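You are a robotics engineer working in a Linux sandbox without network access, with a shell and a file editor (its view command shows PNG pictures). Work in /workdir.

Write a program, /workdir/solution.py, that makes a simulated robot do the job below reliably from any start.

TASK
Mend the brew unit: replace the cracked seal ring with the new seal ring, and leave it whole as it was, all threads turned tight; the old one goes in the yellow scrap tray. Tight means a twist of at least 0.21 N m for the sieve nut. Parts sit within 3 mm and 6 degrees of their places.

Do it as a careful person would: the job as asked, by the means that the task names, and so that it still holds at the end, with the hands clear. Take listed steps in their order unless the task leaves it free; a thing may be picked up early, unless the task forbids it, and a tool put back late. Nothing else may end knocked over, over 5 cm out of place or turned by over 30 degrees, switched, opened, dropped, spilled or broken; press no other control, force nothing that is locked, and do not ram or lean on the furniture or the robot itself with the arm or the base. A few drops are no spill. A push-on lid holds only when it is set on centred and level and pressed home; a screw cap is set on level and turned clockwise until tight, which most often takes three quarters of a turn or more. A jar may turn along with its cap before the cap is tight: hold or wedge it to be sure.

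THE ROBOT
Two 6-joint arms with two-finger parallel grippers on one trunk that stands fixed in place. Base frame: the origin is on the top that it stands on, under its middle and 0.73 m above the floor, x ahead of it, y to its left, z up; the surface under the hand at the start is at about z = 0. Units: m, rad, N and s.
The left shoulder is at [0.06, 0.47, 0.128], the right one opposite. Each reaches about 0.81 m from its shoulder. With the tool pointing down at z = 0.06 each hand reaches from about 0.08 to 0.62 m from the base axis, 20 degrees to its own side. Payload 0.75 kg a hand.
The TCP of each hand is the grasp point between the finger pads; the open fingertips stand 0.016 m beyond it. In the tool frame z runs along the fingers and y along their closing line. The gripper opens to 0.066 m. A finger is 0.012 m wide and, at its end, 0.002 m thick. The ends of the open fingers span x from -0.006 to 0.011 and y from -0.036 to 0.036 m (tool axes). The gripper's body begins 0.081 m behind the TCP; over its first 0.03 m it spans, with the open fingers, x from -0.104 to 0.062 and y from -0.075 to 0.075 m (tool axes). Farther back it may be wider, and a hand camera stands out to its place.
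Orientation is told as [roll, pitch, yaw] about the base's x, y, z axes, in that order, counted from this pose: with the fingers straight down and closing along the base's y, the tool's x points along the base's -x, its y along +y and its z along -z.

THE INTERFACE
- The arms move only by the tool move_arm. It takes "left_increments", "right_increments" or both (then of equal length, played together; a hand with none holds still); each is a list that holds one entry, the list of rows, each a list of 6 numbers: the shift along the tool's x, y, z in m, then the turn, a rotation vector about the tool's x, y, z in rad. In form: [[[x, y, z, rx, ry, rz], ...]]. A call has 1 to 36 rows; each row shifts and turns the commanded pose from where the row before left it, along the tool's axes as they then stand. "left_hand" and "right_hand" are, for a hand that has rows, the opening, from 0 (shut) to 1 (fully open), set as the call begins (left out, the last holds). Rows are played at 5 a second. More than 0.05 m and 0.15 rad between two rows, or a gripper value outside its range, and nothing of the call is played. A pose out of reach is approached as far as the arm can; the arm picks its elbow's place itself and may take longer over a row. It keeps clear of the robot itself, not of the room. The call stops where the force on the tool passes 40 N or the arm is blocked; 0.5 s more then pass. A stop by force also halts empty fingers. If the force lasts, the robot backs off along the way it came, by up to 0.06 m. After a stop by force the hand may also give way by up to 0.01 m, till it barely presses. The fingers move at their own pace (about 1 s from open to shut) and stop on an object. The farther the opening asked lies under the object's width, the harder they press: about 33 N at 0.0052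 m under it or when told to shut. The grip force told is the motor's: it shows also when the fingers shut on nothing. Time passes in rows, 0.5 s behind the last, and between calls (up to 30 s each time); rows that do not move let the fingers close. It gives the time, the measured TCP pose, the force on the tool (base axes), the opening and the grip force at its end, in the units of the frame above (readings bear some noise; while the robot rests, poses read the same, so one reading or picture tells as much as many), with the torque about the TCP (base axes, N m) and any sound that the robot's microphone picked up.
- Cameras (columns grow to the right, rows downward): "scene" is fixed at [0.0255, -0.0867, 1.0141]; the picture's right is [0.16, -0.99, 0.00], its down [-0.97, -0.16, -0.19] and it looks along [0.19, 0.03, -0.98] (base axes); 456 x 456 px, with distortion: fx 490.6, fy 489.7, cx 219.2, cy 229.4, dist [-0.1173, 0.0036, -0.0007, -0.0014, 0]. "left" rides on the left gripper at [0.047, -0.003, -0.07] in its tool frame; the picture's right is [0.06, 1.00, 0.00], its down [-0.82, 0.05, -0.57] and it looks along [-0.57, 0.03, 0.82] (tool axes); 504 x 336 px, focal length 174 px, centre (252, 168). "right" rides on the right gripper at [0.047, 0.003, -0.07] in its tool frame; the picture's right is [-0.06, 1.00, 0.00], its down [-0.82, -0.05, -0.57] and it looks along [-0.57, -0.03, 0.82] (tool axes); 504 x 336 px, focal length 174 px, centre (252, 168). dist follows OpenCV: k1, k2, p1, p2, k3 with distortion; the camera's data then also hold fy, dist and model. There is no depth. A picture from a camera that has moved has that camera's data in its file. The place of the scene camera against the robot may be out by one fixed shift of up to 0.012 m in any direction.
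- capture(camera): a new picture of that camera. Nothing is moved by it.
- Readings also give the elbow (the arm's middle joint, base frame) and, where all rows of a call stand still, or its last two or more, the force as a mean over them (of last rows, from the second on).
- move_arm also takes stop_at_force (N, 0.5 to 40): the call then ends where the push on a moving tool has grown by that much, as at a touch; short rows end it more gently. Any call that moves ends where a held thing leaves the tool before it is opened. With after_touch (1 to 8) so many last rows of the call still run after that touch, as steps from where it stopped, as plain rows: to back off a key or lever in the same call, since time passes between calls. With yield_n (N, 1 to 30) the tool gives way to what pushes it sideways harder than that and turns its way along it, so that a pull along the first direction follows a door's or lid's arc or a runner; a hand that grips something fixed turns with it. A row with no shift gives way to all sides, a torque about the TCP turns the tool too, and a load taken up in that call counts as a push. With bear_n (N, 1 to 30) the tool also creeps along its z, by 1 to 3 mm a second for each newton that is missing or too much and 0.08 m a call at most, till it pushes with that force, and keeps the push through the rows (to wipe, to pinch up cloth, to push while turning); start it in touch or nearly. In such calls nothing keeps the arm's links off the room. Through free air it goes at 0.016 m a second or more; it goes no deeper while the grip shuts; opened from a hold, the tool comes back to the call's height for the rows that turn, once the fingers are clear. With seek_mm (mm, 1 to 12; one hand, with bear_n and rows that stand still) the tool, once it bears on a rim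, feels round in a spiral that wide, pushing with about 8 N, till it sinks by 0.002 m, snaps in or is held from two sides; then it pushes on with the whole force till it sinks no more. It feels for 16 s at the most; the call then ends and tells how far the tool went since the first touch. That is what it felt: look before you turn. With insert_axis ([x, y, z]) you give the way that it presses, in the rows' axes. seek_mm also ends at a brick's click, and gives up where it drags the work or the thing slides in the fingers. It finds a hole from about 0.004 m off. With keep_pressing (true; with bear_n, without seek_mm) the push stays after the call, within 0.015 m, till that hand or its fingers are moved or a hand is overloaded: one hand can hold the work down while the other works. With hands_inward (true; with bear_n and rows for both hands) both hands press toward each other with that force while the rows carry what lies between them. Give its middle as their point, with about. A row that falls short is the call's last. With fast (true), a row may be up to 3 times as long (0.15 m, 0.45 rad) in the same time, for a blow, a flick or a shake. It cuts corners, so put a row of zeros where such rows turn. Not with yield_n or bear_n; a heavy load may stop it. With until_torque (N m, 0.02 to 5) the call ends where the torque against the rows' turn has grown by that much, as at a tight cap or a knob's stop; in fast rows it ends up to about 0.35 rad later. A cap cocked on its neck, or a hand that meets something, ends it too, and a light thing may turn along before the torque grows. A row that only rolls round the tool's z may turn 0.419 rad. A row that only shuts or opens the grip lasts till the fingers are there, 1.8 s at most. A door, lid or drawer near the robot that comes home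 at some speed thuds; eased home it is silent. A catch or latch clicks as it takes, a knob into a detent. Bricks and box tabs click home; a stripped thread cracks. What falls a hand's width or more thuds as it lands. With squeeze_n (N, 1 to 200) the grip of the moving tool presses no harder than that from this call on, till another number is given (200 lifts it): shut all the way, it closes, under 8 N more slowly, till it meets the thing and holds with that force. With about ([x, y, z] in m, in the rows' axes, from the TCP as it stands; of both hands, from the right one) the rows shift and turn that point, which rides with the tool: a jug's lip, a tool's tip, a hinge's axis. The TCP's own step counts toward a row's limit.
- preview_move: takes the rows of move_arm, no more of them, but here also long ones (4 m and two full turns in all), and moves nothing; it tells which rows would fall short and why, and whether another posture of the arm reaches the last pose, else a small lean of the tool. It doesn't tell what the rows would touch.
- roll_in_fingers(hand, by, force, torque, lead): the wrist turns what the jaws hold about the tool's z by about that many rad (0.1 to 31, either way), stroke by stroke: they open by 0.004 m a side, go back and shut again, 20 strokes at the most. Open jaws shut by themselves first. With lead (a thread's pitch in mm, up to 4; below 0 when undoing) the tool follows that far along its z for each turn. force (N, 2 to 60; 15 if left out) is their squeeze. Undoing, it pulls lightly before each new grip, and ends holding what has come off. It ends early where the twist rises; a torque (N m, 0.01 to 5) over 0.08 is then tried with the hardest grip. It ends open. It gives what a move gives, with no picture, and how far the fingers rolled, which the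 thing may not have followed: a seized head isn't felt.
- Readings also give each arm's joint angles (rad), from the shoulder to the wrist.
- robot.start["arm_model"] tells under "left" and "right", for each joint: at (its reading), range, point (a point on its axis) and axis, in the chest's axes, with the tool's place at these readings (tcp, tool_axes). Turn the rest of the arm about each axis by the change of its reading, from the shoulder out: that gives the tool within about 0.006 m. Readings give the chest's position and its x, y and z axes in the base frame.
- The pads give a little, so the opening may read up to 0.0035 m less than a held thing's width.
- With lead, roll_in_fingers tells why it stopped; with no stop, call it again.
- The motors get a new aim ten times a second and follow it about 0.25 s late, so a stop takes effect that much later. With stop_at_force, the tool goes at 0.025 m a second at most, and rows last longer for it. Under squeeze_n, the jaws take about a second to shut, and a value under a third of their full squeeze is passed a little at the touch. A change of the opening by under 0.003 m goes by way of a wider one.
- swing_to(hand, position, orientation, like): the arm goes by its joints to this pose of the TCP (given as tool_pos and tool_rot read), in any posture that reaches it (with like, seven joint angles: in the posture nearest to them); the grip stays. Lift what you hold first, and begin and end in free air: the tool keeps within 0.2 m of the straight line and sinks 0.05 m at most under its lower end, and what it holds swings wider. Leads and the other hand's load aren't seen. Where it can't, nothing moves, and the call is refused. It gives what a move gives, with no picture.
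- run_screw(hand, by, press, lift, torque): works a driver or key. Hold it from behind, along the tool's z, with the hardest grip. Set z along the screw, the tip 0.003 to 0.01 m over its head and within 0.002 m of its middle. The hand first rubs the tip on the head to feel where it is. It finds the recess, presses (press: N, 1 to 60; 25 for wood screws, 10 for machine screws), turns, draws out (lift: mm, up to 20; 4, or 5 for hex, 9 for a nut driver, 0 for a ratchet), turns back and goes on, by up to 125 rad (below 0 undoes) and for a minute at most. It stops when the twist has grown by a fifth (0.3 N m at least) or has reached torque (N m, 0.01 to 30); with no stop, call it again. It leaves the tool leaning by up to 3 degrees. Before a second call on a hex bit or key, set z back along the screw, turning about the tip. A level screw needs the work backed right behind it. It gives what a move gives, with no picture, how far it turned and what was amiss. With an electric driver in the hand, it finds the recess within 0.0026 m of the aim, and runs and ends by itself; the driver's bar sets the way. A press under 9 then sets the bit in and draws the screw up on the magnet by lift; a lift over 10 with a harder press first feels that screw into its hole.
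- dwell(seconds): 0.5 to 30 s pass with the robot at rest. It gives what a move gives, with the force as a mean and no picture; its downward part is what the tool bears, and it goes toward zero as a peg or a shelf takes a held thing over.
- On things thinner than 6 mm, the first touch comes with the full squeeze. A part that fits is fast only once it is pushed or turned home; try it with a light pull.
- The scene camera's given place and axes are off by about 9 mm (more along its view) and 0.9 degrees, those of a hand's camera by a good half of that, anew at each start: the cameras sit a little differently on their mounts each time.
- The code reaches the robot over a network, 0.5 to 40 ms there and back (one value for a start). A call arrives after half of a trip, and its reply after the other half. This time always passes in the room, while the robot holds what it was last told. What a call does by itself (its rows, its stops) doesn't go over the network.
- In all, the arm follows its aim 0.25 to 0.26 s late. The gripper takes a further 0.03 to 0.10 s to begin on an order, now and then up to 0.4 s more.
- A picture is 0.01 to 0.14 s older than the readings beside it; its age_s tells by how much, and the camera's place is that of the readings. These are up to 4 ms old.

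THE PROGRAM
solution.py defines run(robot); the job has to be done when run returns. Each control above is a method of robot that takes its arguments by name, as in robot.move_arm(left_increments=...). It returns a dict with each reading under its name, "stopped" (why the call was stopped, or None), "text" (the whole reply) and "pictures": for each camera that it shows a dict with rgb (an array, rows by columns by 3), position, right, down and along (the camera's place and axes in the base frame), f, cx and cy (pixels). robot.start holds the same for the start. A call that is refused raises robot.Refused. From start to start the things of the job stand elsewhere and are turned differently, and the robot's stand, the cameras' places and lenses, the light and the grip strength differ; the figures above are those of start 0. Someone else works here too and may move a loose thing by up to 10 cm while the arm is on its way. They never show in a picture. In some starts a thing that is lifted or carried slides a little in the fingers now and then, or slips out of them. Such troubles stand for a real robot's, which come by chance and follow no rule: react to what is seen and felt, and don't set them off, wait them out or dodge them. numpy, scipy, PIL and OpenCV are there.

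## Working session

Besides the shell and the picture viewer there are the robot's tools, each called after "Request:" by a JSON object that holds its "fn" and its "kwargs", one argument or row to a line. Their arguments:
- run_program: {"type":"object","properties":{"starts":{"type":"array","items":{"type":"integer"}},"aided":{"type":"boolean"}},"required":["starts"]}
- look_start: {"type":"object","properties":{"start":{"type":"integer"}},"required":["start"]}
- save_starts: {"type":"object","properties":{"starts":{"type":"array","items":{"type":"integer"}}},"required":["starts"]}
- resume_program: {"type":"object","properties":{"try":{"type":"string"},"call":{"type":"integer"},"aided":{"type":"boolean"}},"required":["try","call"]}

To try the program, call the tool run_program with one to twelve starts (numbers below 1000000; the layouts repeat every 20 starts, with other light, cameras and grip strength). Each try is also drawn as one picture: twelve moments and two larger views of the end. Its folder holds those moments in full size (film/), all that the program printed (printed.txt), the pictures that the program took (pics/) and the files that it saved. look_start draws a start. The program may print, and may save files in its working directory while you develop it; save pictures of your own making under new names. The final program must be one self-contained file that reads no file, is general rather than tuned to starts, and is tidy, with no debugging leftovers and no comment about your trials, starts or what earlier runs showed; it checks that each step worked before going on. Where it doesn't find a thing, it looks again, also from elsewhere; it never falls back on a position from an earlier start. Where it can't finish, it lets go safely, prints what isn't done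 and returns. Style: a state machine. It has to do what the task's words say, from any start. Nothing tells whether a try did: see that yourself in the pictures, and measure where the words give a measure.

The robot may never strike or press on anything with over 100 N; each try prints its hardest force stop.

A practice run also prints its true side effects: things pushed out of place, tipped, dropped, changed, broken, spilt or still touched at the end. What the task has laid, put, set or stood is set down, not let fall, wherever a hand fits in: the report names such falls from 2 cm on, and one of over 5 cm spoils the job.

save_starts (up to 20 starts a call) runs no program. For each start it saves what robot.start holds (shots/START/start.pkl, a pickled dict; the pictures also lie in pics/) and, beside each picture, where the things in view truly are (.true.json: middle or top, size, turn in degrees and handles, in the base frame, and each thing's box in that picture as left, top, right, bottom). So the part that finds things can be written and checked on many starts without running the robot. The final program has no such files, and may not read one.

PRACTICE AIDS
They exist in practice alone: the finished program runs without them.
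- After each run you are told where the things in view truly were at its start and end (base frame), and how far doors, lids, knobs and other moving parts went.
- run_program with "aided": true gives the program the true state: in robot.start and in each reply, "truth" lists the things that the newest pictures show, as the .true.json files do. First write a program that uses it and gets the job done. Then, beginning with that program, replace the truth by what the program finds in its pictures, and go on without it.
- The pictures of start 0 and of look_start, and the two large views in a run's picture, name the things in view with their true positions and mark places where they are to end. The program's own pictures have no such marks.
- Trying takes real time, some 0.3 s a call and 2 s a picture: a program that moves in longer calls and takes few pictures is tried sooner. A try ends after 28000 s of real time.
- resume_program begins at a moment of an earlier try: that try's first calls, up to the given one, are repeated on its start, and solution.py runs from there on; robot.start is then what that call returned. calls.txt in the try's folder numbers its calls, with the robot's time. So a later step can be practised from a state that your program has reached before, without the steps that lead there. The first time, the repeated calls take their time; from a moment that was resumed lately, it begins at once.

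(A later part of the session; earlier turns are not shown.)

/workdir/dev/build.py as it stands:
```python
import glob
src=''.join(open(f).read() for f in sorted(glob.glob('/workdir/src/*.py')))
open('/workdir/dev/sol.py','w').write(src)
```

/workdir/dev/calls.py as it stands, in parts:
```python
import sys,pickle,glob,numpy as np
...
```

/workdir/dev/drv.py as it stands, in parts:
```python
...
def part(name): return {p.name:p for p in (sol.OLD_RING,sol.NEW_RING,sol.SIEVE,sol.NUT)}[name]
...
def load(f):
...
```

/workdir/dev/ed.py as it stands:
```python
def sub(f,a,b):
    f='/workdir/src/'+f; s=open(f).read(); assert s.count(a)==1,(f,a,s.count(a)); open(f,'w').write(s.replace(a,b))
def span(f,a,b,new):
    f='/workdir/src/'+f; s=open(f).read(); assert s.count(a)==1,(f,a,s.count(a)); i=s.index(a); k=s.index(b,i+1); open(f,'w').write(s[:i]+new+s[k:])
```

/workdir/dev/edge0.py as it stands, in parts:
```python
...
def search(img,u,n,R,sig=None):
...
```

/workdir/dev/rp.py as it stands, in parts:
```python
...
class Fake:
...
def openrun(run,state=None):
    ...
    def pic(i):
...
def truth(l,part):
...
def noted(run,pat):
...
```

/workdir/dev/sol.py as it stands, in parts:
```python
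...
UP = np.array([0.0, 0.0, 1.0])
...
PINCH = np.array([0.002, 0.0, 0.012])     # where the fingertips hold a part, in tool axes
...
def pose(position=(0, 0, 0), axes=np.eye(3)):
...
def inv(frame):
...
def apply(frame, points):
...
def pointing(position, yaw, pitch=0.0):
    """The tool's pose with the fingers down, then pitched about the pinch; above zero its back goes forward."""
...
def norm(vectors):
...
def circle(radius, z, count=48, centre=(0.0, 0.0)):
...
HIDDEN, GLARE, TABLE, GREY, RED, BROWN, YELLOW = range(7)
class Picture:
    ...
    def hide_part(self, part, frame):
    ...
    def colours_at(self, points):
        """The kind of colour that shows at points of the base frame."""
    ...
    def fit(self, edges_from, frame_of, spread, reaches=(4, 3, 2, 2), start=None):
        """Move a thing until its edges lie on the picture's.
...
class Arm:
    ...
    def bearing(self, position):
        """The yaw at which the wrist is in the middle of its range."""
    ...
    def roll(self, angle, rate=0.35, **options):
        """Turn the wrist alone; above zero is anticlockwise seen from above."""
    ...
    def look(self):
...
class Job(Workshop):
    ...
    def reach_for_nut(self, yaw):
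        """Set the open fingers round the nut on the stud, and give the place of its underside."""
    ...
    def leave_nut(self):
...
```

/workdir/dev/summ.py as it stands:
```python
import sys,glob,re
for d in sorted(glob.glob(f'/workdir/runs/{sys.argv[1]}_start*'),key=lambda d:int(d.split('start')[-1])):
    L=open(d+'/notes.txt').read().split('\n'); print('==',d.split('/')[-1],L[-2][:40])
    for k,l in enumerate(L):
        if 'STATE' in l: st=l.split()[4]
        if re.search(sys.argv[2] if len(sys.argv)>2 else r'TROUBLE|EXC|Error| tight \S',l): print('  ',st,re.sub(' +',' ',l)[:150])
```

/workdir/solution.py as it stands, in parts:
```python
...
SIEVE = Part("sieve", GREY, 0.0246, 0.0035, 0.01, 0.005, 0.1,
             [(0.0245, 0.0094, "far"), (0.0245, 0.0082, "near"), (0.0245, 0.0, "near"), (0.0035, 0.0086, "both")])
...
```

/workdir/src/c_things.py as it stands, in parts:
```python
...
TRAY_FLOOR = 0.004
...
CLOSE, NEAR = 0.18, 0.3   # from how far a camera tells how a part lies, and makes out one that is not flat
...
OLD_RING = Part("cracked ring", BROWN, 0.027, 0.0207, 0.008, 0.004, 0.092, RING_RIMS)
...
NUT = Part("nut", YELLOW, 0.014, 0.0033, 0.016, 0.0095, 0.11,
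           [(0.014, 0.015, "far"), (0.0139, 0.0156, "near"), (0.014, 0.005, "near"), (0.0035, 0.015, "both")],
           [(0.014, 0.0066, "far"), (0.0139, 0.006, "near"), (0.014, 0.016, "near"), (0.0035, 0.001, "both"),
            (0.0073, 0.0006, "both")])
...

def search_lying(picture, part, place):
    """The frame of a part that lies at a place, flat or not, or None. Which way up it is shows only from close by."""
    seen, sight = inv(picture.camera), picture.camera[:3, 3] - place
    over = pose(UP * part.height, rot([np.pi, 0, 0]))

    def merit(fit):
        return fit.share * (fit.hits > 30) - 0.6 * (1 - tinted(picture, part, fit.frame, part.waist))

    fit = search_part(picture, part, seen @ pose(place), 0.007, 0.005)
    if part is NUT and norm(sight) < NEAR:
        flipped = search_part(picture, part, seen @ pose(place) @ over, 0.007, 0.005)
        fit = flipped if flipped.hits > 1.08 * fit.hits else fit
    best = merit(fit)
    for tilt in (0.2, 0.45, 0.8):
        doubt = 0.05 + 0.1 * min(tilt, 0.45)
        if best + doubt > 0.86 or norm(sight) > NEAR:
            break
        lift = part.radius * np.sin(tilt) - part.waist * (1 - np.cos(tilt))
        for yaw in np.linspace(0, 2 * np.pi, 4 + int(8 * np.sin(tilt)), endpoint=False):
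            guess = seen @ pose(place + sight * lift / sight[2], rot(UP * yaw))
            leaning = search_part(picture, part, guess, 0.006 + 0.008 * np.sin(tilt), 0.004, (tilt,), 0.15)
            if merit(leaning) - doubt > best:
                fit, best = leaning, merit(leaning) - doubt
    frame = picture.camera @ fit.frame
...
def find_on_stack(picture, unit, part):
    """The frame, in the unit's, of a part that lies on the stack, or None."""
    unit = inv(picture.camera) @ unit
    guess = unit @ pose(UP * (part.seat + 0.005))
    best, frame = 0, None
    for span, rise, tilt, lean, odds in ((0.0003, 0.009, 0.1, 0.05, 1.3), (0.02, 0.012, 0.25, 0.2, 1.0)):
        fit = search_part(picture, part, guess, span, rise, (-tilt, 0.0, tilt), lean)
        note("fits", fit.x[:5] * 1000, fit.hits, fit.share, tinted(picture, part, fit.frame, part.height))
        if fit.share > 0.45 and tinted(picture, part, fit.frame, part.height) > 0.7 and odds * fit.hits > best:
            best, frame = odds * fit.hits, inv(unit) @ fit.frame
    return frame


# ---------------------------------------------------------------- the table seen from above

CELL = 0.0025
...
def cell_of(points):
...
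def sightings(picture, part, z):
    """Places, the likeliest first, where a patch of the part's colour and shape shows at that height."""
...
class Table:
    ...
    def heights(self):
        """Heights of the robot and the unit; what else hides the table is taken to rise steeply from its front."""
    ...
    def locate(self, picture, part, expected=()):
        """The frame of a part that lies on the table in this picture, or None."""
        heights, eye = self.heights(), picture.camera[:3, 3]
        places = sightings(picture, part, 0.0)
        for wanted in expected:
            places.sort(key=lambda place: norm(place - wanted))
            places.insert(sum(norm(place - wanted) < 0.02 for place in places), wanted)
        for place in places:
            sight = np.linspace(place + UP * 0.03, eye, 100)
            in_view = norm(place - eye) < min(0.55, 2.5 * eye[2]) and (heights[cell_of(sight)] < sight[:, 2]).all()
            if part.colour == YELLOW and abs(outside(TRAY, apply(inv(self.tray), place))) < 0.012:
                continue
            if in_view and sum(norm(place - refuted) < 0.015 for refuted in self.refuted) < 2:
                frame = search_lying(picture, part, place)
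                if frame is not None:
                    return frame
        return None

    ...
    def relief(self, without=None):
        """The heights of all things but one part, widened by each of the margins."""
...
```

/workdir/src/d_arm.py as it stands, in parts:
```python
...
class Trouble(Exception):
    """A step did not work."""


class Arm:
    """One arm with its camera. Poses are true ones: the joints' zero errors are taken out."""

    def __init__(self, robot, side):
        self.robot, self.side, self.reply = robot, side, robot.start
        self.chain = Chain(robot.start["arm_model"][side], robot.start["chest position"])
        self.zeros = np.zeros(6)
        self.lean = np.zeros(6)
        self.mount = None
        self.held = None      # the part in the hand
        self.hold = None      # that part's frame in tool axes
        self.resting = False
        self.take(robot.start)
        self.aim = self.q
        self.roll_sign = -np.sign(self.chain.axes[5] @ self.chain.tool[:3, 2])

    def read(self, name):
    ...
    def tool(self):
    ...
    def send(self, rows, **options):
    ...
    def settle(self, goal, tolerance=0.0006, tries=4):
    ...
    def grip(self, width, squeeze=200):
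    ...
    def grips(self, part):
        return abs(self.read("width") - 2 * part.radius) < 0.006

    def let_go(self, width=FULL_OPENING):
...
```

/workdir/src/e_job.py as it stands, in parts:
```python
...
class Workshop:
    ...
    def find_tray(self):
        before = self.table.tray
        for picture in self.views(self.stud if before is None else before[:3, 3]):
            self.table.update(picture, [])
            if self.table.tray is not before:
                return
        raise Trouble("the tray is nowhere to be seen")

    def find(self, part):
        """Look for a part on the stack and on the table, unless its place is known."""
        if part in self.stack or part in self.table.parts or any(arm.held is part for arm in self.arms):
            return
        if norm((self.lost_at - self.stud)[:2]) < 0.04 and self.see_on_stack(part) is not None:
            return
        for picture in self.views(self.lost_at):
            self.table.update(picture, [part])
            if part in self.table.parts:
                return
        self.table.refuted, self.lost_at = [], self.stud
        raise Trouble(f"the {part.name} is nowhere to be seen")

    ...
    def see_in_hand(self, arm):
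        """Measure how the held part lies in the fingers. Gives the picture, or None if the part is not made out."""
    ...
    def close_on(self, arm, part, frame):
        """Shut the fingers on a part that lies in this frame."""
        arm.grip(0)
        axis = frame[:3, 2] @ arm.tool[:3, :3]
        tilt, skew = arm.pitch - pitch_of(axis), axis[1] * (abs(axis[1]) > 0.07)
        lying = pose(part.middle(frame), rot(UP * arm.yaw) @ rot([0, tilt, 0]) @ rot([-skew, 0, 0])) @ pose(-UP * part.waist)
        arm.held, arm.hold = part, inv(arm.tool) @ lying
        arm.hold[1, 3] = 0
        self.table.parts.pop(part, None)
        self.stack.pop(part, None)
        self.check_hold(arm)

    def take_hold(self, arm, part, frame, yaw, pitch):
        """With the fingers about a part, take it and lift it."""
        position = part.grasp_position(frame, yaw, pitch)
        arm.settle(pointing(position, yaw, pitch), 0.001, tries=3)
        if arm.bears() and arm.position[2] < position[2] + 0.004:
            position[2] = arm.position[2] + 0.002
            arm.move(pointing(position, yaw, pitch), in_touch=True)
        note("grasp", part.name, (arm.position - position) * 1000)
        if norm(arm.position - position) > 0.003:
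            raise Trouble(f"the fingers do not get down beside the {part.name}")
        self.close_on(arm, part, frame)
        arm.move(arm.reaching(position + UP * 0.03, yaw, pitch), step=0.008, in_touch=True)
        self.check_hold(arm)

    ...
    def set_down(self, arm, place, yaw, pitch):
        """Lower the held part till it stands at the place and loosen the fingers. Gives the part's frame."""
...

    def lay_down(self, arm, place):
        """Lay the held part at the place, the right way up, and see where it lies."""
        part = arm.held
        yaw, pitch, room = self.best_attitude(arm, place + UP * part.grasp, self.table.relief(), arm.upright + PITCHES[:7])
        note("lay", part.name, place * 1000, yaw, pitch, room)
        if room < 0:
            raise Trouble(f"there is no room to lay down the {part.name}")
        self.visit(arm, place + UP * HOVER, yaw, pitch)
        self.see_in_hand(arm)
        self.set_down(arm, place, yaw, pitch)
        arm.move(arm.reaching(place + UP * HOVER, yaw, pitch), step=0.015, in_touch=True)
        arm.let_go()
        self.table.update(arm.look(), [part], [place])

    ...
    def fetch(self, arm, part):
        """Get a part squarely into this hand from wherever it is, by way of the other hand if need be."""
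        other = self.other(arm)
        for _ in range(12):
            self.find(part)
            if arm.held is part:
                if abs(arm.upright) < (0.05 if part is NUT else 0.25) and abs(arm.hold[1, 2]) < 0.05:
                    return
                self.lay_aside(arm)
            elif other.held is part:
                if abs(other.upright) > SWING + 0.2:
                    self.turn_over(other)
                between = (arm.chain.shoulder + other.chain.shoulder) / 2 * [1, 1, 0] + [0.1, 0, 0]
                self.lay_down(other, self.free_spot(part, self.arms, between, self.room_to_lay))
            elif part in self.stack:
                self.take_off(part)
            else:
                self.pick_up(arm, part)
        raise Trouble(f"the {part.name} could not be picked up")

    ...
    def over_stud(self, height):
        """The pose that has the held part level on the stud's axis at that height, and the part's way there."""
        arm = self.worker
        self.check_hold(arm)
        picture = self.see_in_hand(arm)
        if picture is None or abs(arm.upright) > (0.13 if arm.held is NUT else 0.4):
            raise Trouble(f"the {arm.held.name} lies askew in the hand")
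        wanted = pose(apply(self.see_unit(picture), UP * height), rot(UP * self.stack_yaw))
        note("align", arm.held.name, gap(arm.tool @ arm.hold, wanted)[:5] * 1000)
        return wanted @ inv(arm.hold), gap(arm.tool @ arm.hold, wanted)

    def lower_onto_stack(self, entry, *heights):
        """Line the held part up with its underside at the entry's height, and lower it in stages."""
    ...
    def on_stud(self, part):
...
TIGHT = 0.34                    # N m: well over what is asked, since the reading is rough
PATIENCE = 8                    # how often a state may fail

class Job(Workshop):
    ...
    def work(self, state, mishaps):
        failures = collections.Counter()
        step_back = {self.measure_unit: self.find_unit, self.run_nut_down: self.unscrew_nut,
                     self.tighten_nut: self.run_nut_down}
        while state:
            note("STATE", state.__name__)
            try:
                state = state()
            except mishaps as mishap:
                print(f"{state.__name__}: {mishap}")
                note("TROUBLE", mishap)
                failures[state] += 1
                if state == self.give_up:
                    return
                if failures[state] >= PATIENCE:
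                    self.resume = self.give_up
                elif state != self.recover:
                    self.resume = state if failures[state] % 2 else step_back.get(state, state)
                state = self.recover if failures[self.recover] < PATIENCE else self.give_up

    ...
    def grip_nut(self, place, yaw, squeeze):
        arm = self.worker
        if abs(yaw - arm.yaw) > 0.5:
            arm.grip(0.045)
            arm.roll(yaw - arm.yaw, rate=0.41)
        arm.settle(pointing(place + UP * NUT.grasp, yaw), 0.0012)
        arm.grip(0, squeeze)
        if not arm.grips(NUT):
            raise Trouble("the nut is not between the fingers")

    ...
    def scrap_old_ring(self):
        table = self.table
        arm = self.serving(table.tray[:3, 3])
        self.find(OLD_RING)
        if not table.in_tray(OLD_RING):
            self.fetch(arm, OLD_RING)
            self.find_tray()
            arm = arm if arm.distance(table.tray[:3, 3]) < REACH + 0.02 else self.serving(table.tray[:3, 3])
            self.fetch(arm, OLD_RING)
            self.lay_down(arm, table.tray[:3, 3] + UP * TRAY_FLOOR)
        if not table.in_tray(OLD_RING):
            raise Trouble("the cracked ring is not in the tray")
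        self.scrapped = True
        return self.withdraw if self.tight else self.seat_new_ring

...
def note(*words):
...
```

View /workdir/v/s.png

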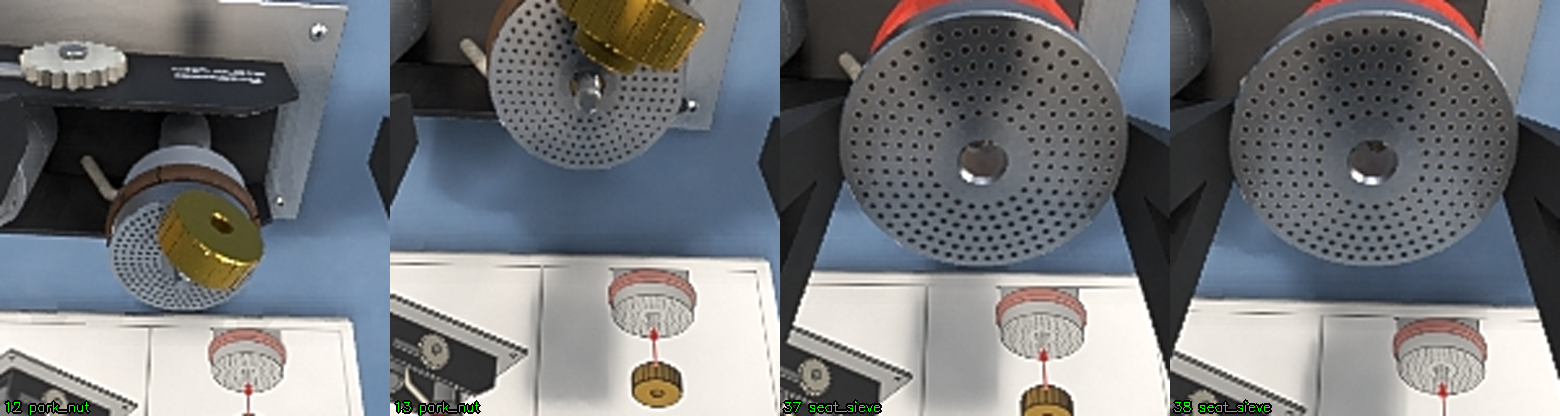

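```bash
cd /workdir/dev && python3 - <<'E'
from ed import *
sub('c_things.py','''def search_lying(picture, part, place):
    """The frame of a part that lies at a place, flat or not, or None. Which way up it is shows only from close by."""''','''def search_lying(picture, part, place, propped):
    """The frame of a part at a place, or None. It leans only if propped; how it lies shows only from close by."""''')
sub('c_things.py','if best + doubt > 0.86 or norm(sight) > NEAR:','if best + doubt > 0.86 or norm(sight) > NEAR or (best > 0.66 and not propped):')
sub('c_things.py','''        heights, eye = self.heights(), picture.camera[:3, 3]
        places =''','''        relief, eye = self.relief(without=part), picture.camera[:3, 3]
        places =''')
sub('c_things.py','(heights[cell_of(sight)] < sight[:, 2]).all()','(relief[cell_of(sight)][:, 0] < sight[:, 2]).all()')
sub('c_things.py','frame = search_lying(picture, part, place)','frame = search_lying(picture, part, place, relief[cell_of(place)][self.MARGINS < part.radius + 0.006].any())')
sub('c_things.py','''            best, frame = odds * fit.hits, inv(unit) @ fit.frame
    return frame
''','''            best, frame = odds * fit.hits, inv(unit) @ fit.frame
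    if frame is None and part is NUT:
        places = [apply(inv(picture.camera @ unit), place) for place in sightings(picture, part, part.seat + 0.002)]
        frame = next((pose(place) for place in places if 0.008 < norm(place[:2]) < 0.03), None)
    return frame
''')
sub('d_arm.py','''        self.resting = False
''','''        self.square = False   # whether the part lay flat and was taken across its middle
        self.resting = False
''')
sub('d_arm.py','''        return abs(self.read("width") - 2 * part.radius) < 0.006
''','''        return 0.0075 < self.read("width") < 2 * part.radius + 0.006

    def grips_across(self, part):
        return abs(self.read("width") + 0.001 - 2 * part.radius) < 0.004
''')
sub('e_job.py','''        arm.hold[1, 3] = 0
''','''        arm.hold[1, 3] = 0
        arm.square = arm.grips_across(part) and norm(frame[:2, 2]) < 0.05 and (part not in self.stack or self.on_stud(part))
''')
sub('e_job.py','if abs(arm.upright) < (0.05 if part is NUT else 0.25) and abs(arm.hold[1, 2]) < 0.05:','if arm.square and abs(arm.upright) < (0.05 if part is NUT else 0.25):')
sub('e_job.py','''        arm.settle(pointing(position, yaw, pitch), 0.001, tries=3)
''','''        for tolerance in (0.001, 0.002):
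            arm.settle(pointing(position, yaw, pitch), tolerance, tries=3)
''')
sub('e_job.py','''        arm.grip(0, squeeze)
        if not arm.grips(NUT):''','''        arm.grip(0, squeeze)
        if not arm.grips_across(NUT):''')
sub('e_job.py','''        self.see_in_hand(arm)
        self.set_down(arm, place, yaw, pitch)
''','''        picture = self.see_in_hand(arm)
        if picture and ground:
            shown = picture.colours_at(place + circle(0.04, 0.0)[:, :3])
            note("ground", np.bincount(shown))
            if np.isin(shown, [ground, GLARE, HIDDEN]).mean() < 0.85:
                raise Trouble(f"the place for the {part.name} is not where it was")
        self.set_down(arm, place, yaw, pitch)
''')
sub('e_job.py','''    def lay_down(self, arm, place):
        """Lay the held part at the place, the right way up, and see where it lies."""''','''    def lay_down(self, arm, place, ground=None):
        """Lay the held part at the place, the right way up, and see where it lies. Ground is the colour to find there."""''')
sub('e_job.py','self.lay_down(arm, table.tray[:3, 3] + UP * TRAY_FLOOR)','self.lay_down(arm, table.tray[:3, 3] + UP * TRAY_FLOOR, YELLOW)')
E
python3 build.py
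cat > t10.py <<'E'
from rp import *
for d in sorted(glob.glob('/workdir/runs/03[45]_start*')):
    run=d.split('/')[-1]; j,log,pic=openrun(run); L=open(d+'/notes.txt').read().split('\n')
    k=[k for k,l in enumerate(L) if re.search(r'lay cracked ring .* 4\.\s*\]',l)][-1]
    place=np.array([float(x) for x in re.search(r'\[(.*?)\]',L[k])[1].split()])/1000
    a,p=pic(int(L[k+1].split()[1][1:]))
    p.hide_part(OLD_RING,inv(p.camera)@pose(apply(a.tool,PINCH)-UP*.007))
    print(run,np.bincount(p.colours_at(place+circle(.04,0)[:,:3]),minlength=7),np.bincount(p.colours_at(place+circle(.033,0)[:,:3]),minlength=7))
E
python3 t10.py; grep -E "STATE (tighten|withdraw)" ../runs/035_start1[0129]/notes.txt
```

```text
034_start2 [24  0  0  0  0  0 24] [28  0  0  0  0  0 20]
034_start6 [24  0  0  0  0  0 24] [27  0  0  0  0  0 21]
034_start7 [23  0  0  0  0  0 25] [27  0  0  0  0  0 21]
034_start8 [21  0  0  0  0  0 27] [22  0  0  0  0  0 26]
034_start9 [25  0  0  0  0  0 23] [31  0  0  0  0  0 17]
035_start10 [23  0  0  0  0  0 25] [26  0  0  0  0  0 22]
035_start11 [23  0  0  0  0  0 25] [28  0  0  0  0  0 20]
035_start12 [23  0  0  0  0  0 25] [27  0  0  0  0  0 21]
035_start13 [22  0  0  0  0  0 26] [26  0  0  0  0  0 22]
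035_start14 [23  0  0  0  0  0 25] [28  0  0  0  0  0 20]
035_start15 [22  0  0  0  0  0 26] [26  0  0  0  0  0 22]
035_start16 [22  0  0  0  0  0 26] [26  0  0  0  0  0 22]
035_start17 [25  0  0  0  0  0 23] [31  0  0  0  0  0 17]
035_start18 [22  0  0  0  0  0 26] [27  0  0  0  0  0 21]
035_start19 [22  0  0  0  0  0 26] [26  0  0  0  0  0 22]
035_start9 [24  0  0  0  0  0 24] [30  0  0  0  0  0 18]
../runs/035_start10/notes.txt:c403 p67 t705 STATE tighten_nut 
../runs/035_start10/notes.txt:c421 p69 t726 STATE withdraw 
../runs/035_start11/notes.txt:c246 p42 t438 STATE tighten_nut 
../runs/035_start11/notes.txt:c265 p44 t460 STATE withdraw 
../runs/035_start12/notes.txt:c255 p45 t483 STATE tighten_nut 
../runs/035_start12/notes.txt:c267 p47 t497 STATE withdraw 
../runs/035_start19/notes.txt:c279 p47 t502 STATE tighten_nut 
../runs/035_start19/notes.txt:c302 p49 t528 STATE withdraw 
```

```bash
cd /workdir/dev && python3 - <<'E'
from ed import *
sub('d_arm.py','''        return 0.0075 < self.read("width") < 2 * part.radius + 0.006
''','''        """Whether the opening fits the part. A nut that lay on its side may be held by its faces."""
        return self.grips_across(part) or (part is NUT and 0.0075 < self.read("width") < 2 * part.radius)
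''')
sub('d_arm.py','2 * part.radius) < 0.004','2 * part.radius) < 0.005')
E
python3 build.py
cat > probe.py <<'E'
import sys; sys.path.insert(0,'/workdir/dev')
import drv
from sol import *
def fn(j,R,note):
    arm=j.worker
    yaw = arm.bearing(j.stud) + 1.0
    place = j.reach_for_nut(yaw)
    arm.settle(pointing(place + UP * NUT.grasp, yaw), 0.0008)
    fr=[]
    for k in range(4): arm.roll(-0.06); fr.append(arm.read("wrist_torque")[2])
    def ny(): arm.look(); return R.truth('sieve nut')['yaw']
    out=[ny()]
    arm.grip(0); y0=arm.yaw
    for k in range(16):
        arm.roll(-0.03); t=arm.read('wrist_torque')[2]
        out.append((round(np.degrees(arm.yaw-y0)),round(t-np.mean(fr),2).item(),round(ny()-out[0])))
        if t-np.mean(fr)>0.6: break
    print(fr,out); j.leave_nut()
def run(robot): drv.run(robot,resume='/workdir/runs/'+STATE+'.pkl',fn=fn)
E
(cat probe.py; echo "STATE='035_start10/state_421'") > ../solution.py
```

```text
(no output)
```

Request:
{"fn": "resume_program", "kwargs": {
  "try": "runs/035_start10",
  "call": 421,
  "aided": true
}}

```text
start 10: the program ran to its end; ended at 752 s after 39 calls; force stops 0; side effects: none; picture: runs/037_start10/film.png
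truly, at the start (base frame, m): new seal ring middle [0.141, -0.158, 0.004], turned 25.0 degrees; shower sieve middle [0.21, 0.09, 0.105], turned -90.0 degrees; sieve nut middle [0.21, 0.09, 0.118], turned -90.0 degrees; cracked seal ring middle [0.21, 0.09, 0.096], turned -90.0 degrees; yellow scrap tray top [0.268, -0.225, 0.004], turned -109.0 degrees; leaflet middle [0.46, 0.01, 0.133], turned -88.0 degrees; scrap tray middle [0.268, -0.225, 0.013], turned -109.0 degrees
truly, at the end (base frame, m): new seal ring middle [0.21, 0.091, 0.096], turned 23.0 degrees; shower sieve middle [0.209, 0.09, 0.105], turned 83.0 degrees; sieve nut middle [0.21, 0.09, 0.118], turned 175.0 degrees; cracked seal ring middle [0.266, -0.228, 0.008], turned -102.0 degrees; yellow scrap tray top [0.267, -0.225, 0.004], turned -109.0 degrees; leaflet middle [0.46, 0.01, 0.133], turned -88.0 degrees; scrap tray middle [0.267, -0.225, 0.013], turned -109.0 degrees
[0.02, 0.02, 0.02, 0.03] [-175.0, (-1, 0.13, 0), (-2, 0.18, 0), (-4, 0.25, 0), (-5, 0.32, -1), (-6, 0.35, -1), (-7, 0.43, -2), (-9, 0.47, -3), (-10, 0.52, -4), (-12, 0.44, 355), (-14, 0.47, 354), (-15, 0.5, 353), (-17, 0.57, 351), (-18, 0.63, 350)]
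```

```bash
cd /workdir/dev && (cat probe.py; echo "STATE='035_start19/state_302'") > ../solution.py; cat > t11.py <<'E'
from rp import *
for d in sorted(glob.glob('/workdir/runs/03[45]_start*')):
    run=d.split('/')[-1]; a,b=noted(run,'STATE tighten'),noted(run,'STATE withdraw')
    if not b: continue
    j,log,pic=openrun(run); C=pickle.load(open(d+'/calls.pkl','rb'))
    c0,c1=log[a[-1]+1]['call'],log[b[-1]]['call']
    seq=[c for c in C[c0:c1] if c[0]=='move_arm' and c[2]['left_width']<0.03]
    turn=np.degrees(seq[-1][2]['left_joint angles'][6]-seq[0][2]['left_joint angles'][6])
    print(run,'nut',(truth(log[b[-1]],NUT)['yaw']-truth(log[a[-1]],NUT)['yaw']+180)%360-180,'sieve',truth(log[b[-1]],SIEVE)['yaw']-truth(log[a[-1]],SIEVE)['yaw'],'wrist',round(turn),'grip',seq[-1][2]['left_finger_force'],[c[2]['left_wrist_torque'][2] for c in seq][-3:])
E
python3 t11.py
```

```text
034_start2 nut -12.0 sieve 0.0 wrist -12 grip 33.1 [0.29, 0.37, 0.36]
034_start6 nut -10.0 sieve 0.0 wrist -31 grip 32.9 [0.35, 0.42, 0.44]
034_start7 nut -11.0 sieve 0.0 wrist -11 grip 32.3 [0.32, 0.35, 0.39]
034_start8 nut -12.0 sieve 0.0 wrist -12 grip 32.5 [0.35, 0.38, 0.45]
035_start10 nut -12.0 sieve 0.0 wrist -12 grip 32.8 [0.3, 0.42, 0.4]
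035_start11 nut -9.0 sieve 0.0 wrist -13 grip 32.6 [0.32, 0.39, 0.42]
035_start12 nut -4.0 sieve 0.0 wrist -5 grip 33.0 [-0.02, 0.38, 0.4]
035_start13 nut -13.0 sieve 0.0 wrist -22 grip 32.9 [0.34, 0.38, 0.39]
035_start14 nut -6.0 sieve 0.0 wrist -6 grip 32.6 [0.3, 0.33, 0.44]
035_start15 nut -10.0 sieve 0.0 wrist -10 grip 33.0 [0.38, 0.44, 0.43]
035_start16 nut -4.0 sieve 0.0 wrist -9 grip 32.3 [0.27, 0.36, 0.36]
035_start17 nut -7.0 sieve 0.0 wrist -7 grip 33.8 [0.31, 0.29, 0.4]
035_start18 nut -2.0 sieve 0.0 wrist -10 grip 33.0 [0.17, 0.36, 0.43]
035_start19 nut -5.0 sieve 0.0 wrist -26 grip 33.4 [0.34, 0.38, 0.51]
035_start9 nut -11.0 sieve 0.0 wrist -10 grip 33.2 [0.34, 0.41, 0.45]
```

Request:
{"fn": "resume_program", "kwargs": {
  "try": "runs/035_start19",
  "call": 302,
  "aided": true
}}

```text
start 19: the program ran to its end; ended at 558 s after 46 calls; force stops 0; side effects: none; picture: runs/038_start19/film.png
truly, at the start (base frame, m): new seal ring middle [0.036, -0.111, 0.004], turned -168.0 degrees; shower sieve middle [0.21, 0.04, 0.105], turned -90.0 degrees; sieve nut middle [0.21, 0.04, 0.118], turned -90.0 degrees; cracked seal ring middle [0.21, 0.04, 0.096], turned -90.0 degrees; yellow scrap tray top [0.324, -0.221, 0.004], turned -74.0 degrees; scrap tray middle [0.324, -0.221, 0.013], turned -74.0 degrees; leaflet middle [0.524, 0.022, 0.133], turned -87.0 degrees
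truly, at the end (base frame, m): new seal ring middle [0.21, 0.04, 0.096], turned -123.0 degrees; shower sieve middle [0.21, 0.039, 0.105], turned -108.0 degrees; sieve nut middle [0.21, 0.04, 0.118], turned 13.0 degrees; cracked seal ring middle [0.322, -0.221, 0.008], turned -92.0 degrees; yellow scrap tray top [0.324, -0.221, 0.004], turned -74.0 degrees; leaflet middle [0.524, 0.022, 0.133], turned -87.0 degrees; scrap tray middle [0.324, -0.221, 0.013], turned -74.0 degrees
[-0.01, 0.02, 0.01, 0.03] [18.0, (0, 0.22, 0), (-1, 0.42, -1), (-2, 0.48, -2), (-4, 0.46, -3), (-6, 0.45, -3), (-8, 0.41, -4), (-10, 0.42, -4), (-12, 0.4, -4), (-14, 0.34, -5), (-15, 0.32, -5), (-17, 0.27, -5), (-19, 0.25, -5), (-21, 0.21, -5), (-23, 0.19, -5), (-25, 0.12, -5), (-27, 0.12, -5)]
```

```bash
cd /workdir/dev && python3 - <<'E'
from ed import *
sub('d_arm.py','''    """A step did not work."""
''','''    """A step did not work."""


class Lost(Trouble):
    """A thing was sought from everywhere in vain."""
''')
sub('e_job.py','raise Trouble("the tray is nowhere','raise Lost("the tray is nowhere')
sub('e_job.py','raise Trouble(f"the {part.name} is nowhere','raise Lost(f"the {part.name} is nowhere')
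sub('e_job.py','failures[state] += 1','failures[state] += 3 if isinstance(mishap, Lost) else 1')
sub('e_job.py','PATIENCE = 8 ','PATIENCE = 9 ')
E
python3 build.py
cat > inject.py <<'E'
import sys; sys.path.insert(0,'/workdir/dev')
import drv,sol,numpy as np
def run(robot):
    rng=np.random.default_rng(int(abs(sum(robot.start['left_tool_rot'])*1e5+robot.start['left_force'][0]*100))); send=sol.Arm.send; n=[0]
    def send2(s,rows,**o):
        if s.held and not o and len(rows)>8 and n[0]<3 and s.grips(s.held) and rng.random()<len(rows)*0.012:
            n[0]+=1; k=rng.integers(3,len(rows)-2); send(s,rows[:k]+[sol.STILL]); sol.note('INJECT',s.held.name,(s.tool[:3,3])*1000)
            send(s,[sol.STILL],**{s.side+'_hand':1.0}); send(s,[sol.STILL],**{s.side+'_hand':0.0}); rows=rows[k:]
        send(s,rows,**o)
    sol.Arm.send=send2
    drv.run(robot)
E
cp inject.py ../solution.py
```

```text
(no output)
```

Request:
{"fn": "run_program", "kwargs": {
  "starts": [20,21,22,23,25,26,27,28],
  "aided": true
}}

```text
start 20: the program ran to its end; ended at 535 s after 315 calls; force stops 0; side effects: none; picture: runs/039_start20/film.png
truly, at the start (base frame, m): new seal ring middle [0.178, -0.146, 0.004], turned 31.0 degrees; shower sieve middle [0.26, 0.09, 0.105], turned -90.0 degrees; sieve nut middle [0.26, 0.09, 0.118], turned -90.0 degrees; cracked seal ring middle [0.26, 0.09, 0.096], turned -90.0 degrees; yellow scrap tray top [0.299, -0.226, 0.004], turned -71.0 degrees; scrap tray middle [0.299, -0.226, 0.013], turned -71.0 degrees; leaflet middle [0.547, 0.077, 0.133], turned -86.0 degrees
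truly, at the end (base frame, m): new seal ring middle [0.26, 0.09, 0.096], turned 32.0 degrees; shower sieve middle [0.26, 0.09, 0.105], turned -89.0 degrees; sieve nut middle [0.26, 0.09, 0.118], turned 10.0 degrees; cracked seal ring middle [0.299, -0.228, 0.008], turned -101.0 degrees; yellow scrap tray top [0.299, -0.226, 0.004], turned -71.0 degrees; scrap tray middle [0.299, -0.226, 0.013], turned -71.0 degrees; leaflet middle [0.547, 0.077, 0.133], turned -86.0 degrees
park_sieve: the sieve is not in the hand
scrap_old_ring: the cracked ring is not in the hand
The brew unit is mended.

start 21: the program ran to its end; ended at 727 s after 466 calls; force stops 0; side effects: none; picture: runs/039_start21/film.png
truly, at the start (base frame, m): new seal ring middle [0.056, -0.171, 0.004], turned -69.0 degrees; shower sieve middle [0.21, 0.14, 0.105], turned -90.0 degrees; sieve nut middle [0.21, 0.14, 0.118], turned -90.0 degrees; cracked seal ring middle [0.21, 0.14, 0.096], turned -90.0 degrees; yellow scrap tray top [0.288, -0.131, 0.004], turned -83.0 degrees; scrap tray middle [0.288, -0.131, 0.013], turned -83.0 degrees; leaflet middle [0.503, 0.071, 0.133], turned -96.0 degrees
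truly, at the end (base frame, m): 
park_nut: the nut is not in the hand
park_sieve: the sieve is not in the hand
scrap_old_ring: the cracked ring is not in the hand
seat_new_ring: the new ring is not in the hand
seat_sieve: the sieve does not go on
start_nut: the fingers do not get down beside the nut
start_nut: the fingers do not get down beside the nut
start_nut: the fingers do not get down beside the nut
start_nut: the fingers do not get down beside the nut
start_nut: the nut is not in the hand
start_nut: the fingers do not get down beside the nut
start_nut: the fingers do not get down beside the nut
start_nut: the fingers do not get down beside the nut
start_nut: the fingers do not get down beside the nut
Not done: the nut is not tightened

start 22: the program ran to its end; ended at 643 s after 349 calls; force stops 0; side effects: brew seal worn was dropped, not set down; picture: runs/039_start22/film.png
truly, at the start (base frame, m): new seal ring middle [0.211, -0.063, 0.004], turned -75.0 degrees; shower sieve middle [0.31, 0.14, 0.105], turned -90.0 degrees; sieve nut middle [0.31, 0.14, 0.118], turned -90.0 degrees; cracked seal ring middle [0.31, 0.14, 0.096], turned -90.0 degrees; yellow scrap tray top [0.406, -0.112, 0.004], turned -101.0 degrees; scrap tray middle [0.406, -0.112, 0.013], turned -101.0 degrees; leaflet middle [0.614, 0.04, 0.133], turned -82.0 degrees
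truly, at the end (base frame, m): new seal ring middle [0.31, 0.141, 0.096], turned -88.0 degrees; shower sieve middle [0.309, 0.141, 0.105], turned -106.0 degrees; sieve nut middle [0.138, 0.41, 0.008], turned -72.0 degrees; cracked seal ring middle [0.428, -0.102, 0.008], turned -95.0 degrees; yellow scrap tray top [0.406, -0.113, 0.004], turned -101.0 degrees; scrap tray middle [0.406, -0.113, 0.013], turned -101.0 degrees
park_nut: the nut is not in the hand
scrap_old_ring: the cracked ring is not in the hand
start_nut: the nut is not in the hand
start_nut: there is no room for the fingers at the nut
start_nut: there is no room for the fingers at the nut
start_nut: there is no room for the fingers at the nut
start_nut: the nut is nowhere to be seen
start_nut: there is no room for the fingers at the nut
start_nut: there is no room for the fingers at the nut
Not done: the nut is not tightened

start 23: the program ran to its end; ended at 653 s after 330 calls; force stops 0; side effects: none; picture: runs/039_start23/film.png
truly, at the start (base frame, m): new seal ring middle [0.16, -0.044, 0.004], turned 22.0 degrees; shower sieve middle [0.31, 0.09, 0.105], turned -90.0 degrees; sieve nut middle [0.31, 0.09, 0.118], turned -90.0 degrees; cracked seal ring middle [0.31, 0.09, 0.096], turned -90.0 degrees; yellow scrap tray top [0.323, -0.271, 0.004], turned -78.0 degrees; scrap tray middle [0.323, -0.271, 0.013], turned -78.0 degrees; leaflet middle [0.611, 0.132, 0.133], turned -96.0 degrees
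truly, at the end (base frame, m): new seal ring middle [0.31, 0.091, 0.096], turned 22.0 degrees; shower sieve middle [0.229, 0.112, 0.023], turned 76.0 degrees; sieve nut middle [0.233, 0.22, 0.008], turned 116.0 degrees; cracked seal ring middle [0.32, -0.268, 0.008], turned -109.0 degrees; yellow scrap tray top [0.323, -0.271, 0.004], turned -78.0 degrees; scrap tray middle [0.323, -0.271, 0.013], turned -78.0 degrees
seat_sieve: the sieve is not in the hand
seat_sieve: the sieve is not in the hand
seat_sieve: the sieve is nowhere to be seen
seat_sieve: there is no room for the fingers at the sieve
seat_sieve: the sieve is nowhere to be seen
Not done: the sieve is not in the unit; the nut is not tightened

start 25: the program ran to its end; ended at 669 s after 392 calls; force stops 1, the hardest at 57 N; side effects: none; picture: runs/039_start25/film.png
truly, at the start (base frame, m): new seal ring middle [0.026, -0.26, 0.004], turned -112.0 degrees; shower sieve middle [0.16, 0.09, 0.105], turned -90.0 degrees; sieve nut middle [0.16, 0.09, 0.118], turned -90.0 degrees; cracked seal ring middle [0.16, 0.09, 0.096], turned -90.0 degrees; yellow scrap tray top [0.211, -0.247, 0.004], turned -87.0 degrees; scrap tray middle [0.211, -0.247, 0.013], turned -87.0 degrees; notepad middle [0.42, 0.52, 0.004], turned -83.0 degrees; leaflet middle [0.35, 0.158, 0.133], turned -86.0 degrees
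truly, at the end (base frame, m): new seal ring middle [0.16, 0.09, 0.096], turned 54.0 degrees; shower sieve middle [0.16, 0.091, 0.105], turned -93.0 degrees; sieve nut middle [0.16, 0.09, 0.118], turned -104.0 degrees; cracked seal ring middle [0.212, -0.25, 0.008], turned 16.0 degrees; yellow scrap tray top [0.211, -0.247, 0.004], turned -87.0 degrees; leaflet middle [0.35, 0.158, 0.133], turned -86.0 degrees; scrap tray middle [0.211, -0.247, 0.013], turned -87.0 degrees; notepad middle [0.42, 0.52, 0.004], turned -83.0 degrees
scrap_old_ring: the cracked ring is not in the hand
seat_new_ring: the new ring is not in the hand
seat_sieve: the sieve is not in the hand
The brew unit is mended.

start 26: the program ran to its end; ended at 463 s after 337 calls; force stops 0; side effects: none; picture: runs/039_start26/film.png
truly, at the start (base frame, m): new seal ring middle [0.118, 0.15, 0.004], turned -132.0 degrees; shower sieve middle [0.21, 0.09, 0.105], turned -90.0 degrees; sieve nut middle [0.21, 0.09, 0.118], turned -90.0 degrees; cracked seal ring middle [0.21, 0.09, 0.096], turned -90.0 degrees; yellow scrap tray top [0.097, -0.171, 0.004], turned -53.0 degrees; leaflet middle [0.447, 0.122, 0.133], turned -74.0 degrees; scrap tray middle [0.097, -0.171, 0.013], turned -53.0 degrees; notepad middle [0.47, 0.52, 0.004], turned -83.0 degrees
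truly, at the end (base frame, m): new seal ring middle [0.21, 0.09, 0.096], turned 72.0 degrees; shower sieve middle [0.055, 0.361, 0.005], turned -44.0 degrees; sieve nut middle [0.15, 0.23, 0.008], turned 125.0 degrees; cracked seal ring middle [0.098, -0.173, 0.008], turned 73.0 degrees; yellow scrap tray top [0.097, -0.171, 0.004], turned -53.0 degrees; scrap tray middle [0.097, -0.171, 0.013], turned -53.0 degrees; leaflet middle [0.447, 0.122, 0.133], turned -74.0 degrees; notepad middle [0.47, 0.52, 0.004], turned -83.0 degrees
park_sieve: the sieve is not in the hand
scrap_old_ring: the cracked ring is not in the hand
scrap_old_ring: the cracked ring is not in the hand
seat_sieve: the fingers do not get down beside the sieve
seat_sieve: the fingers do not get down beside the sieve
seat_sieve: the fingers do not get down beside the sieve
seat_sieve: the fingers do not get down beside the sieve
seat_sieve: the fingers do not get down beside the sieve
seat_sieve: the fingers do not get down beside the sieve
seat_sieve: the fingers do not get down beside the sieve
seat_sieve: the fingers do not get down beside the sieve
seat_sieve: the fingers do not get down beside the sieve
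Not done: the sieve is not in the unit; the nut is not tightened

start 27: the program ran to its end; ended at 579 s after 333 calls; force stops 0; side effects: none; picture: runs/039_start27/film.png
truly, at the start (base frame, m): new seal ring middle [0.138, 0.153, 0.004], turned 7.0 degrees; shower sieve middle [0.26, 0.14, 0.105], turned -90.0 degrees; sieve nut middle [0.26, 0.14, 0.118], turned -90.0 degrees; cracked seal ring middle [0.26, 0.14, 0.096], turned -90.0 degrees; yellow scrap tray top [0.367, -0.182, 0.004], turned -62.0 degrees; leaflet middle [0.46, 0.184, 0.133], turned -96.0 degrees; scrap tray middle [0.367, -0.182, 0.013], turned -62.0 degrees; notepad middle [0.52, 0.57, 0.004], turned -83.0 degrees
truly, at the end (base frame, m): new seal ring middle [0.26, 0.14, 0.096], turned 80.0 degrees; shower sieve middle [0.26, 0.141, 0.105], turned -84.0 degrees; sieve nut middle [0.26, 0.14, 0.118], turned 8.0 degrees; cracked seal ring middle [0.348, -0.163, 0.008], turned -103.0 degrees; yellow scrap tray top [0.367, -0.182, 0.004], turned -62.0 degrees; leaflet middle [0.46, 0.184, 0.133], turned -96.0 degrees; scrap tray middle [0.367, -0.182, 0.013], turned -62.0 degrees
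park_sieve: the sieve is not in the hand
scrap_old_ring: the cracked ring is not in the hand
seat_new_ring: the new ring is not in the hand
seat_new_ring: the new ring is not in the hand
The brew unit is mended.

start 28: the program ran to its end; ended at 610 s after 300 calls; force stops 0; side effects: none; picture: runs/039_start28/film.png
truly, at the start (base frame, m): new seal ring middle [0.16, -0.091, 0.004], turned -34.0 degrees; shower sieve middle [0.31, 0.14, 0.105], turned -90.0 degrees; sieve nut middle [0.31, 0.14, 0.118], turned -90.0 degrees; cracked seal ring middle [0.31, 0.14, 0.096], turned -90.0 degrees; yellow scrap tray top [0.398, -0.08, 0.004], turned -89.0 degrees; scrap tray middle [0.398, -0.08, 0.013], turned -89.0 degrees; leaflet middle [0.641, 0.208, 0.133], turned -87.0 degrees
truly, at the end (base frame, m): new seal ring middle [0.319, 0.147, 0.097], turned -27.0 degrees; shower sieve middle [0.174, 0.235, 0.005], turned -62.0 degrees; sieve nut middle [0.22, 0.264, 0.008], turned 117.0 degrees; cracked seal ring middle [0.397, -0.08, 0.008], turned -104.0 degrees; yellow scrap tray top [0.399, -0.078, 0.004], turned -89.0 degrees; scrap tray middle [0.399, -0.078, 0.013], turned -89.0 degrees
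seat_new_ring: the new ring is not in the hand
seat_new_ring: the new ring is nowhere to be seen
seat_new_ring: the new ring is nowhere to be seen
seat_new_ring: the new ring is nowhere to be seen
Not done: the new ring is not fitted; the sieve is not in the unit; the nut is not tightened
```

```bash
cd /workdir; python3 dev/summ.py 039 'EXC|Error|INJECT'
```

```text
== 039_start20 c315 p53 t534 END 
   scrap_old_ring c107 p18 t193 INJECT cracked ring [185.3 21.9 138.6] 
== 039_start21 c466 p62 t726 END 
   park_sieve c85 p12 t162 INJECT sieve [178.8 203.7 156.1] 
   scrap_old_ring c119 p18 t221 INJECT cracked ring [ 291.4 -126.7 67.1] 
   seat_new_ring c140 p21 t254 INJECT new ring [ 80. -123.8 50.8] 
== 039_start22 c349 p93 t642 END 
   park_nut c61 p10 t126 INJECT nut [249.4 228.6 107.6] 
   scrap_old_ring c113 p18 t211 INJECT cracked ring [388.4 -97.9 132.6] 
== 039_start23 c330 p85 t653 END 
   seat_sieve c169 p29 t293 INJECT sieve [261.1 118.5 153.6] 
   seat_sieve c191 p33 t331 INJECT sieve [213.1 112.1 157.3] 
== 039_start25 c392 p66 t669 END 
   scrap_old_ring c113 p19 t216 INJECT cracked ring [ 157.4 -142.2 62.3] 
   seat_new_ring c168 p28 t309 INJECT new ring [153.2 -74.2 107.9] 
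   seat_sieve c253 p47 t442 INJECT sieve [167.1 85.5 134.6] 
== 039_start26 c337 p36 t463 END 
   park_sieve c83 p13 t158 INJECT sieve [180.6 142.3 157.4] 
   scrap_old_ring c100 p15 t190 INJECT cracked ring [311.6 -26. 88. ] 
   scrap_old_ring c118 p17 t228 INJECT cracked ring [259.2 -62.6 107.8] 
== 039_start27 c333 p53 t579 END 
   park_sieve c89 p13 t170 INJECT sieve [221.1 307.6 61.5] 
   seat_new_ring c143 p20 t263 INJECT new ring [162.6 148.4 83.1] 
   seat_new_ring c163 p24 t302 INJECT new ring [200.3 147.8 155.5] 
== 039_start28 c300 p86 t610 END 
   seat_new_ring c143 p23 t260 INJECT new ring [309. 138.1 155.4] 
```

```bash
cd /workdir/dev && n(){ cut -c1-165 ../runs/039_start$1/notes.txt | sed 's/  */ /g'; }; echo 21; n 21 | grep -B12 "TROUBLE the sieve does" | grep -v unit; n 21 | grep -A12 -m1 "STATE start_nut"; echo 26; n 26 | grep -A8 -m1 "STATE seat_sieve"; echo 28; n 28 | grep -A9 -m1 INJECT; echo 23; n 23 | grep -A12 INJECT | tail -13; python3 calls.py 039_start25 1 400 | grep "passed its" | cut -c1-170
```

```text
21
c188 p32 t330 held sieve [ 1.3 -0.6 -2.8] 56 0.64 [-0.1 -0.1 0.4 1. 80. ] 63 | sieve(210, 140, 126, 1)
c188 p32 t330 align sieve [-1.6 0.4 3.6 0.5 -0.3] 
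c194 p33 t337 held sieve [-1.4 0.5 3. ] 57 0.66 [-1.4 0.5 2.9 0.7 73.8] 62 | sieve(207, 141, 129, 1)
c194 p33 t337 align sieve [ 2.3 -0.7 -1.9 -1.5 -2.5] 
c201 p34 t346 held sieve [ 0. -0. 0.2] 53 0.6 [-0. -0. 0.3 0.1 75.3] 63 | sieve(210, 140, 116, 1)
c201 p34 t346 align sieve [-0.7 -0.1 -0.8 0.6 -3.1] 
c203 p35 t349 held sieve [ 3. 2.1 -5.4] 59 0.68 [-0.1 -0. 0. 0. 76.5] 60 | sieve(210, 140, 106, 1)
c203 p35 t349 align sieve [-3. -2.1 5.6 2.1 5.5] 
c203 p35 t349 TROUBLE the sieve does not go on 
c246 p44 t415 STATE start_nut 
c246 p44 t415 pick nut left [206.5 316.4 0. ] [0. 0. 1.] -0.0 0.0 0.04 
c248 p45 t418 lying nut [212.5 320. ] 0.57 [53.7 38.7 74.9] 
c248 p45 t418 patch 23.74 29.39 
c248 p45 t418 pick nut left [212. 319.1 0. ] [0.8 0.6 0. ] 0.62 0.0 0.04 
c250 p46 t422 lying nut [212.5 320. ] 0.53 [56. 47.2 68.2] 
c250 p46 t422 patch 23.08 28.77 
c252 p46 t425 grasp nut [-0.1 -0. -0.2] 
c254 p46 t429 turn nut [220. 310. 0.] 0.11 1.57 0.0 
c257 p46 t435 set [-0.6 0.2 -0.3 -3.3 1.6 1.2] [-0.7, 0.8, 2.8] 
c266 p46 t446 grasp nut [ 2. -1.1 2.2] 
c266 p46 t446 TROUBLE the fingers do not get down beside the nut 
c266 p46 t446 STATE recover 
26
c165 p27 t312 STATE seat_sieve 
c165 p27 t312 pick sieve left [ 64.6 351.4 0. ] [0. 0. 1.] -1.52 0.2 0.0 
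c167 p28 t316 lying sieve [ 65. 347.5] 0.95 [ -0.1 0.2 100. ] 
c179 p28 t325 grasp sieve [-1.2 4.2 89.5] 
c179 p28 t325 TROUBLE the fingers do not get down beside the sieve 
c179 p28 t325 STATE recover 
c184 p28 t330 STATE seat_sieve 
c184 p28 t330 pick sieve left [ 65.9 349.9 0. ] [0. 0. 1.] -1.51 0.3 0.01 
c186 p29 t332 lying sieve [ 67.5 347.5] 0.96 [ -0. -0. 100.] 
28
c143 p23 t260 INJECT new ring [309. 138.1 155.4] 
c146 p23 t264 TROUBLE the new ring is not in the hand 
c146 p23 t264 STATE recover 
c150 p23 t269 STATE seat_new_ring 
c152 p24 t271 unit [ 0. 1.2 -0.2] 0.95 | new(319, 147, 97, 37)
c152 p24 t271 fits [ 0. 0.1 -8. -19. 167.1] 46 0.43 0.42 
c152 p24 t271 fits [-6.2 2.8 -7. 0. 41.9] 50 0.47 0.33 
c152 p24 t271 stack new ring None 
c195 p44 t370 TROUBLE the new ring is nowhere to be seen 
c195 p44 t370 STATE recover 
23
c191 p33 t331 INJECT sieve [213.1 112.1 157.3] 
c194 p33 t338 TROUBLE the sieve is not in the hand 
c194 p33 t338 STATE recover 
c198 p33 t343 STATE seat_sieve 
c200 p34 t345 unit [-0.6 -0. 0. ] 0.99 | sieve(229, 112, 23, 90)
c200 p34 t345 fits [ -0.3 -0.2 -13.2 -0.7 2.6] 57 0.61 0.04 
c200 p34 t345 fits [-3.7 -0.1 -8.9 -2.6 71.3] 61 0.64 0.02 
c200 p34 t345 stack sieve None 
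c204 p36 t352 lying sieve [127.5 272.5] 0.0 [ 0. 0. 100.] 
c206 p37 t356 lying sieve [ 97.5 122.5] 0.0 [ 0. -0. 100.] 
c211 p39 t367 lying sieve [ 230. -295.] -0.13 [ -0. -0. 100.] 
c213 p40 t370 lying sieve [230. 135.] 0.45 [ 0. 0.1 100. ] 
c213 p40 t370 lying sieve [ 125. -175.] 0.0 [ 0. -0. 100.] 
257 l 447.8 8 cmd [ 0.4 -0.9 44.5]  -> [  3.7  -0.2 134.5] tilt [-1.2 21.9] yaw 0.00 F [1.6, -6.6, 6.6] 0.08 w 0.0053 stopped in row 5 (left hand): the force on the tool 
```

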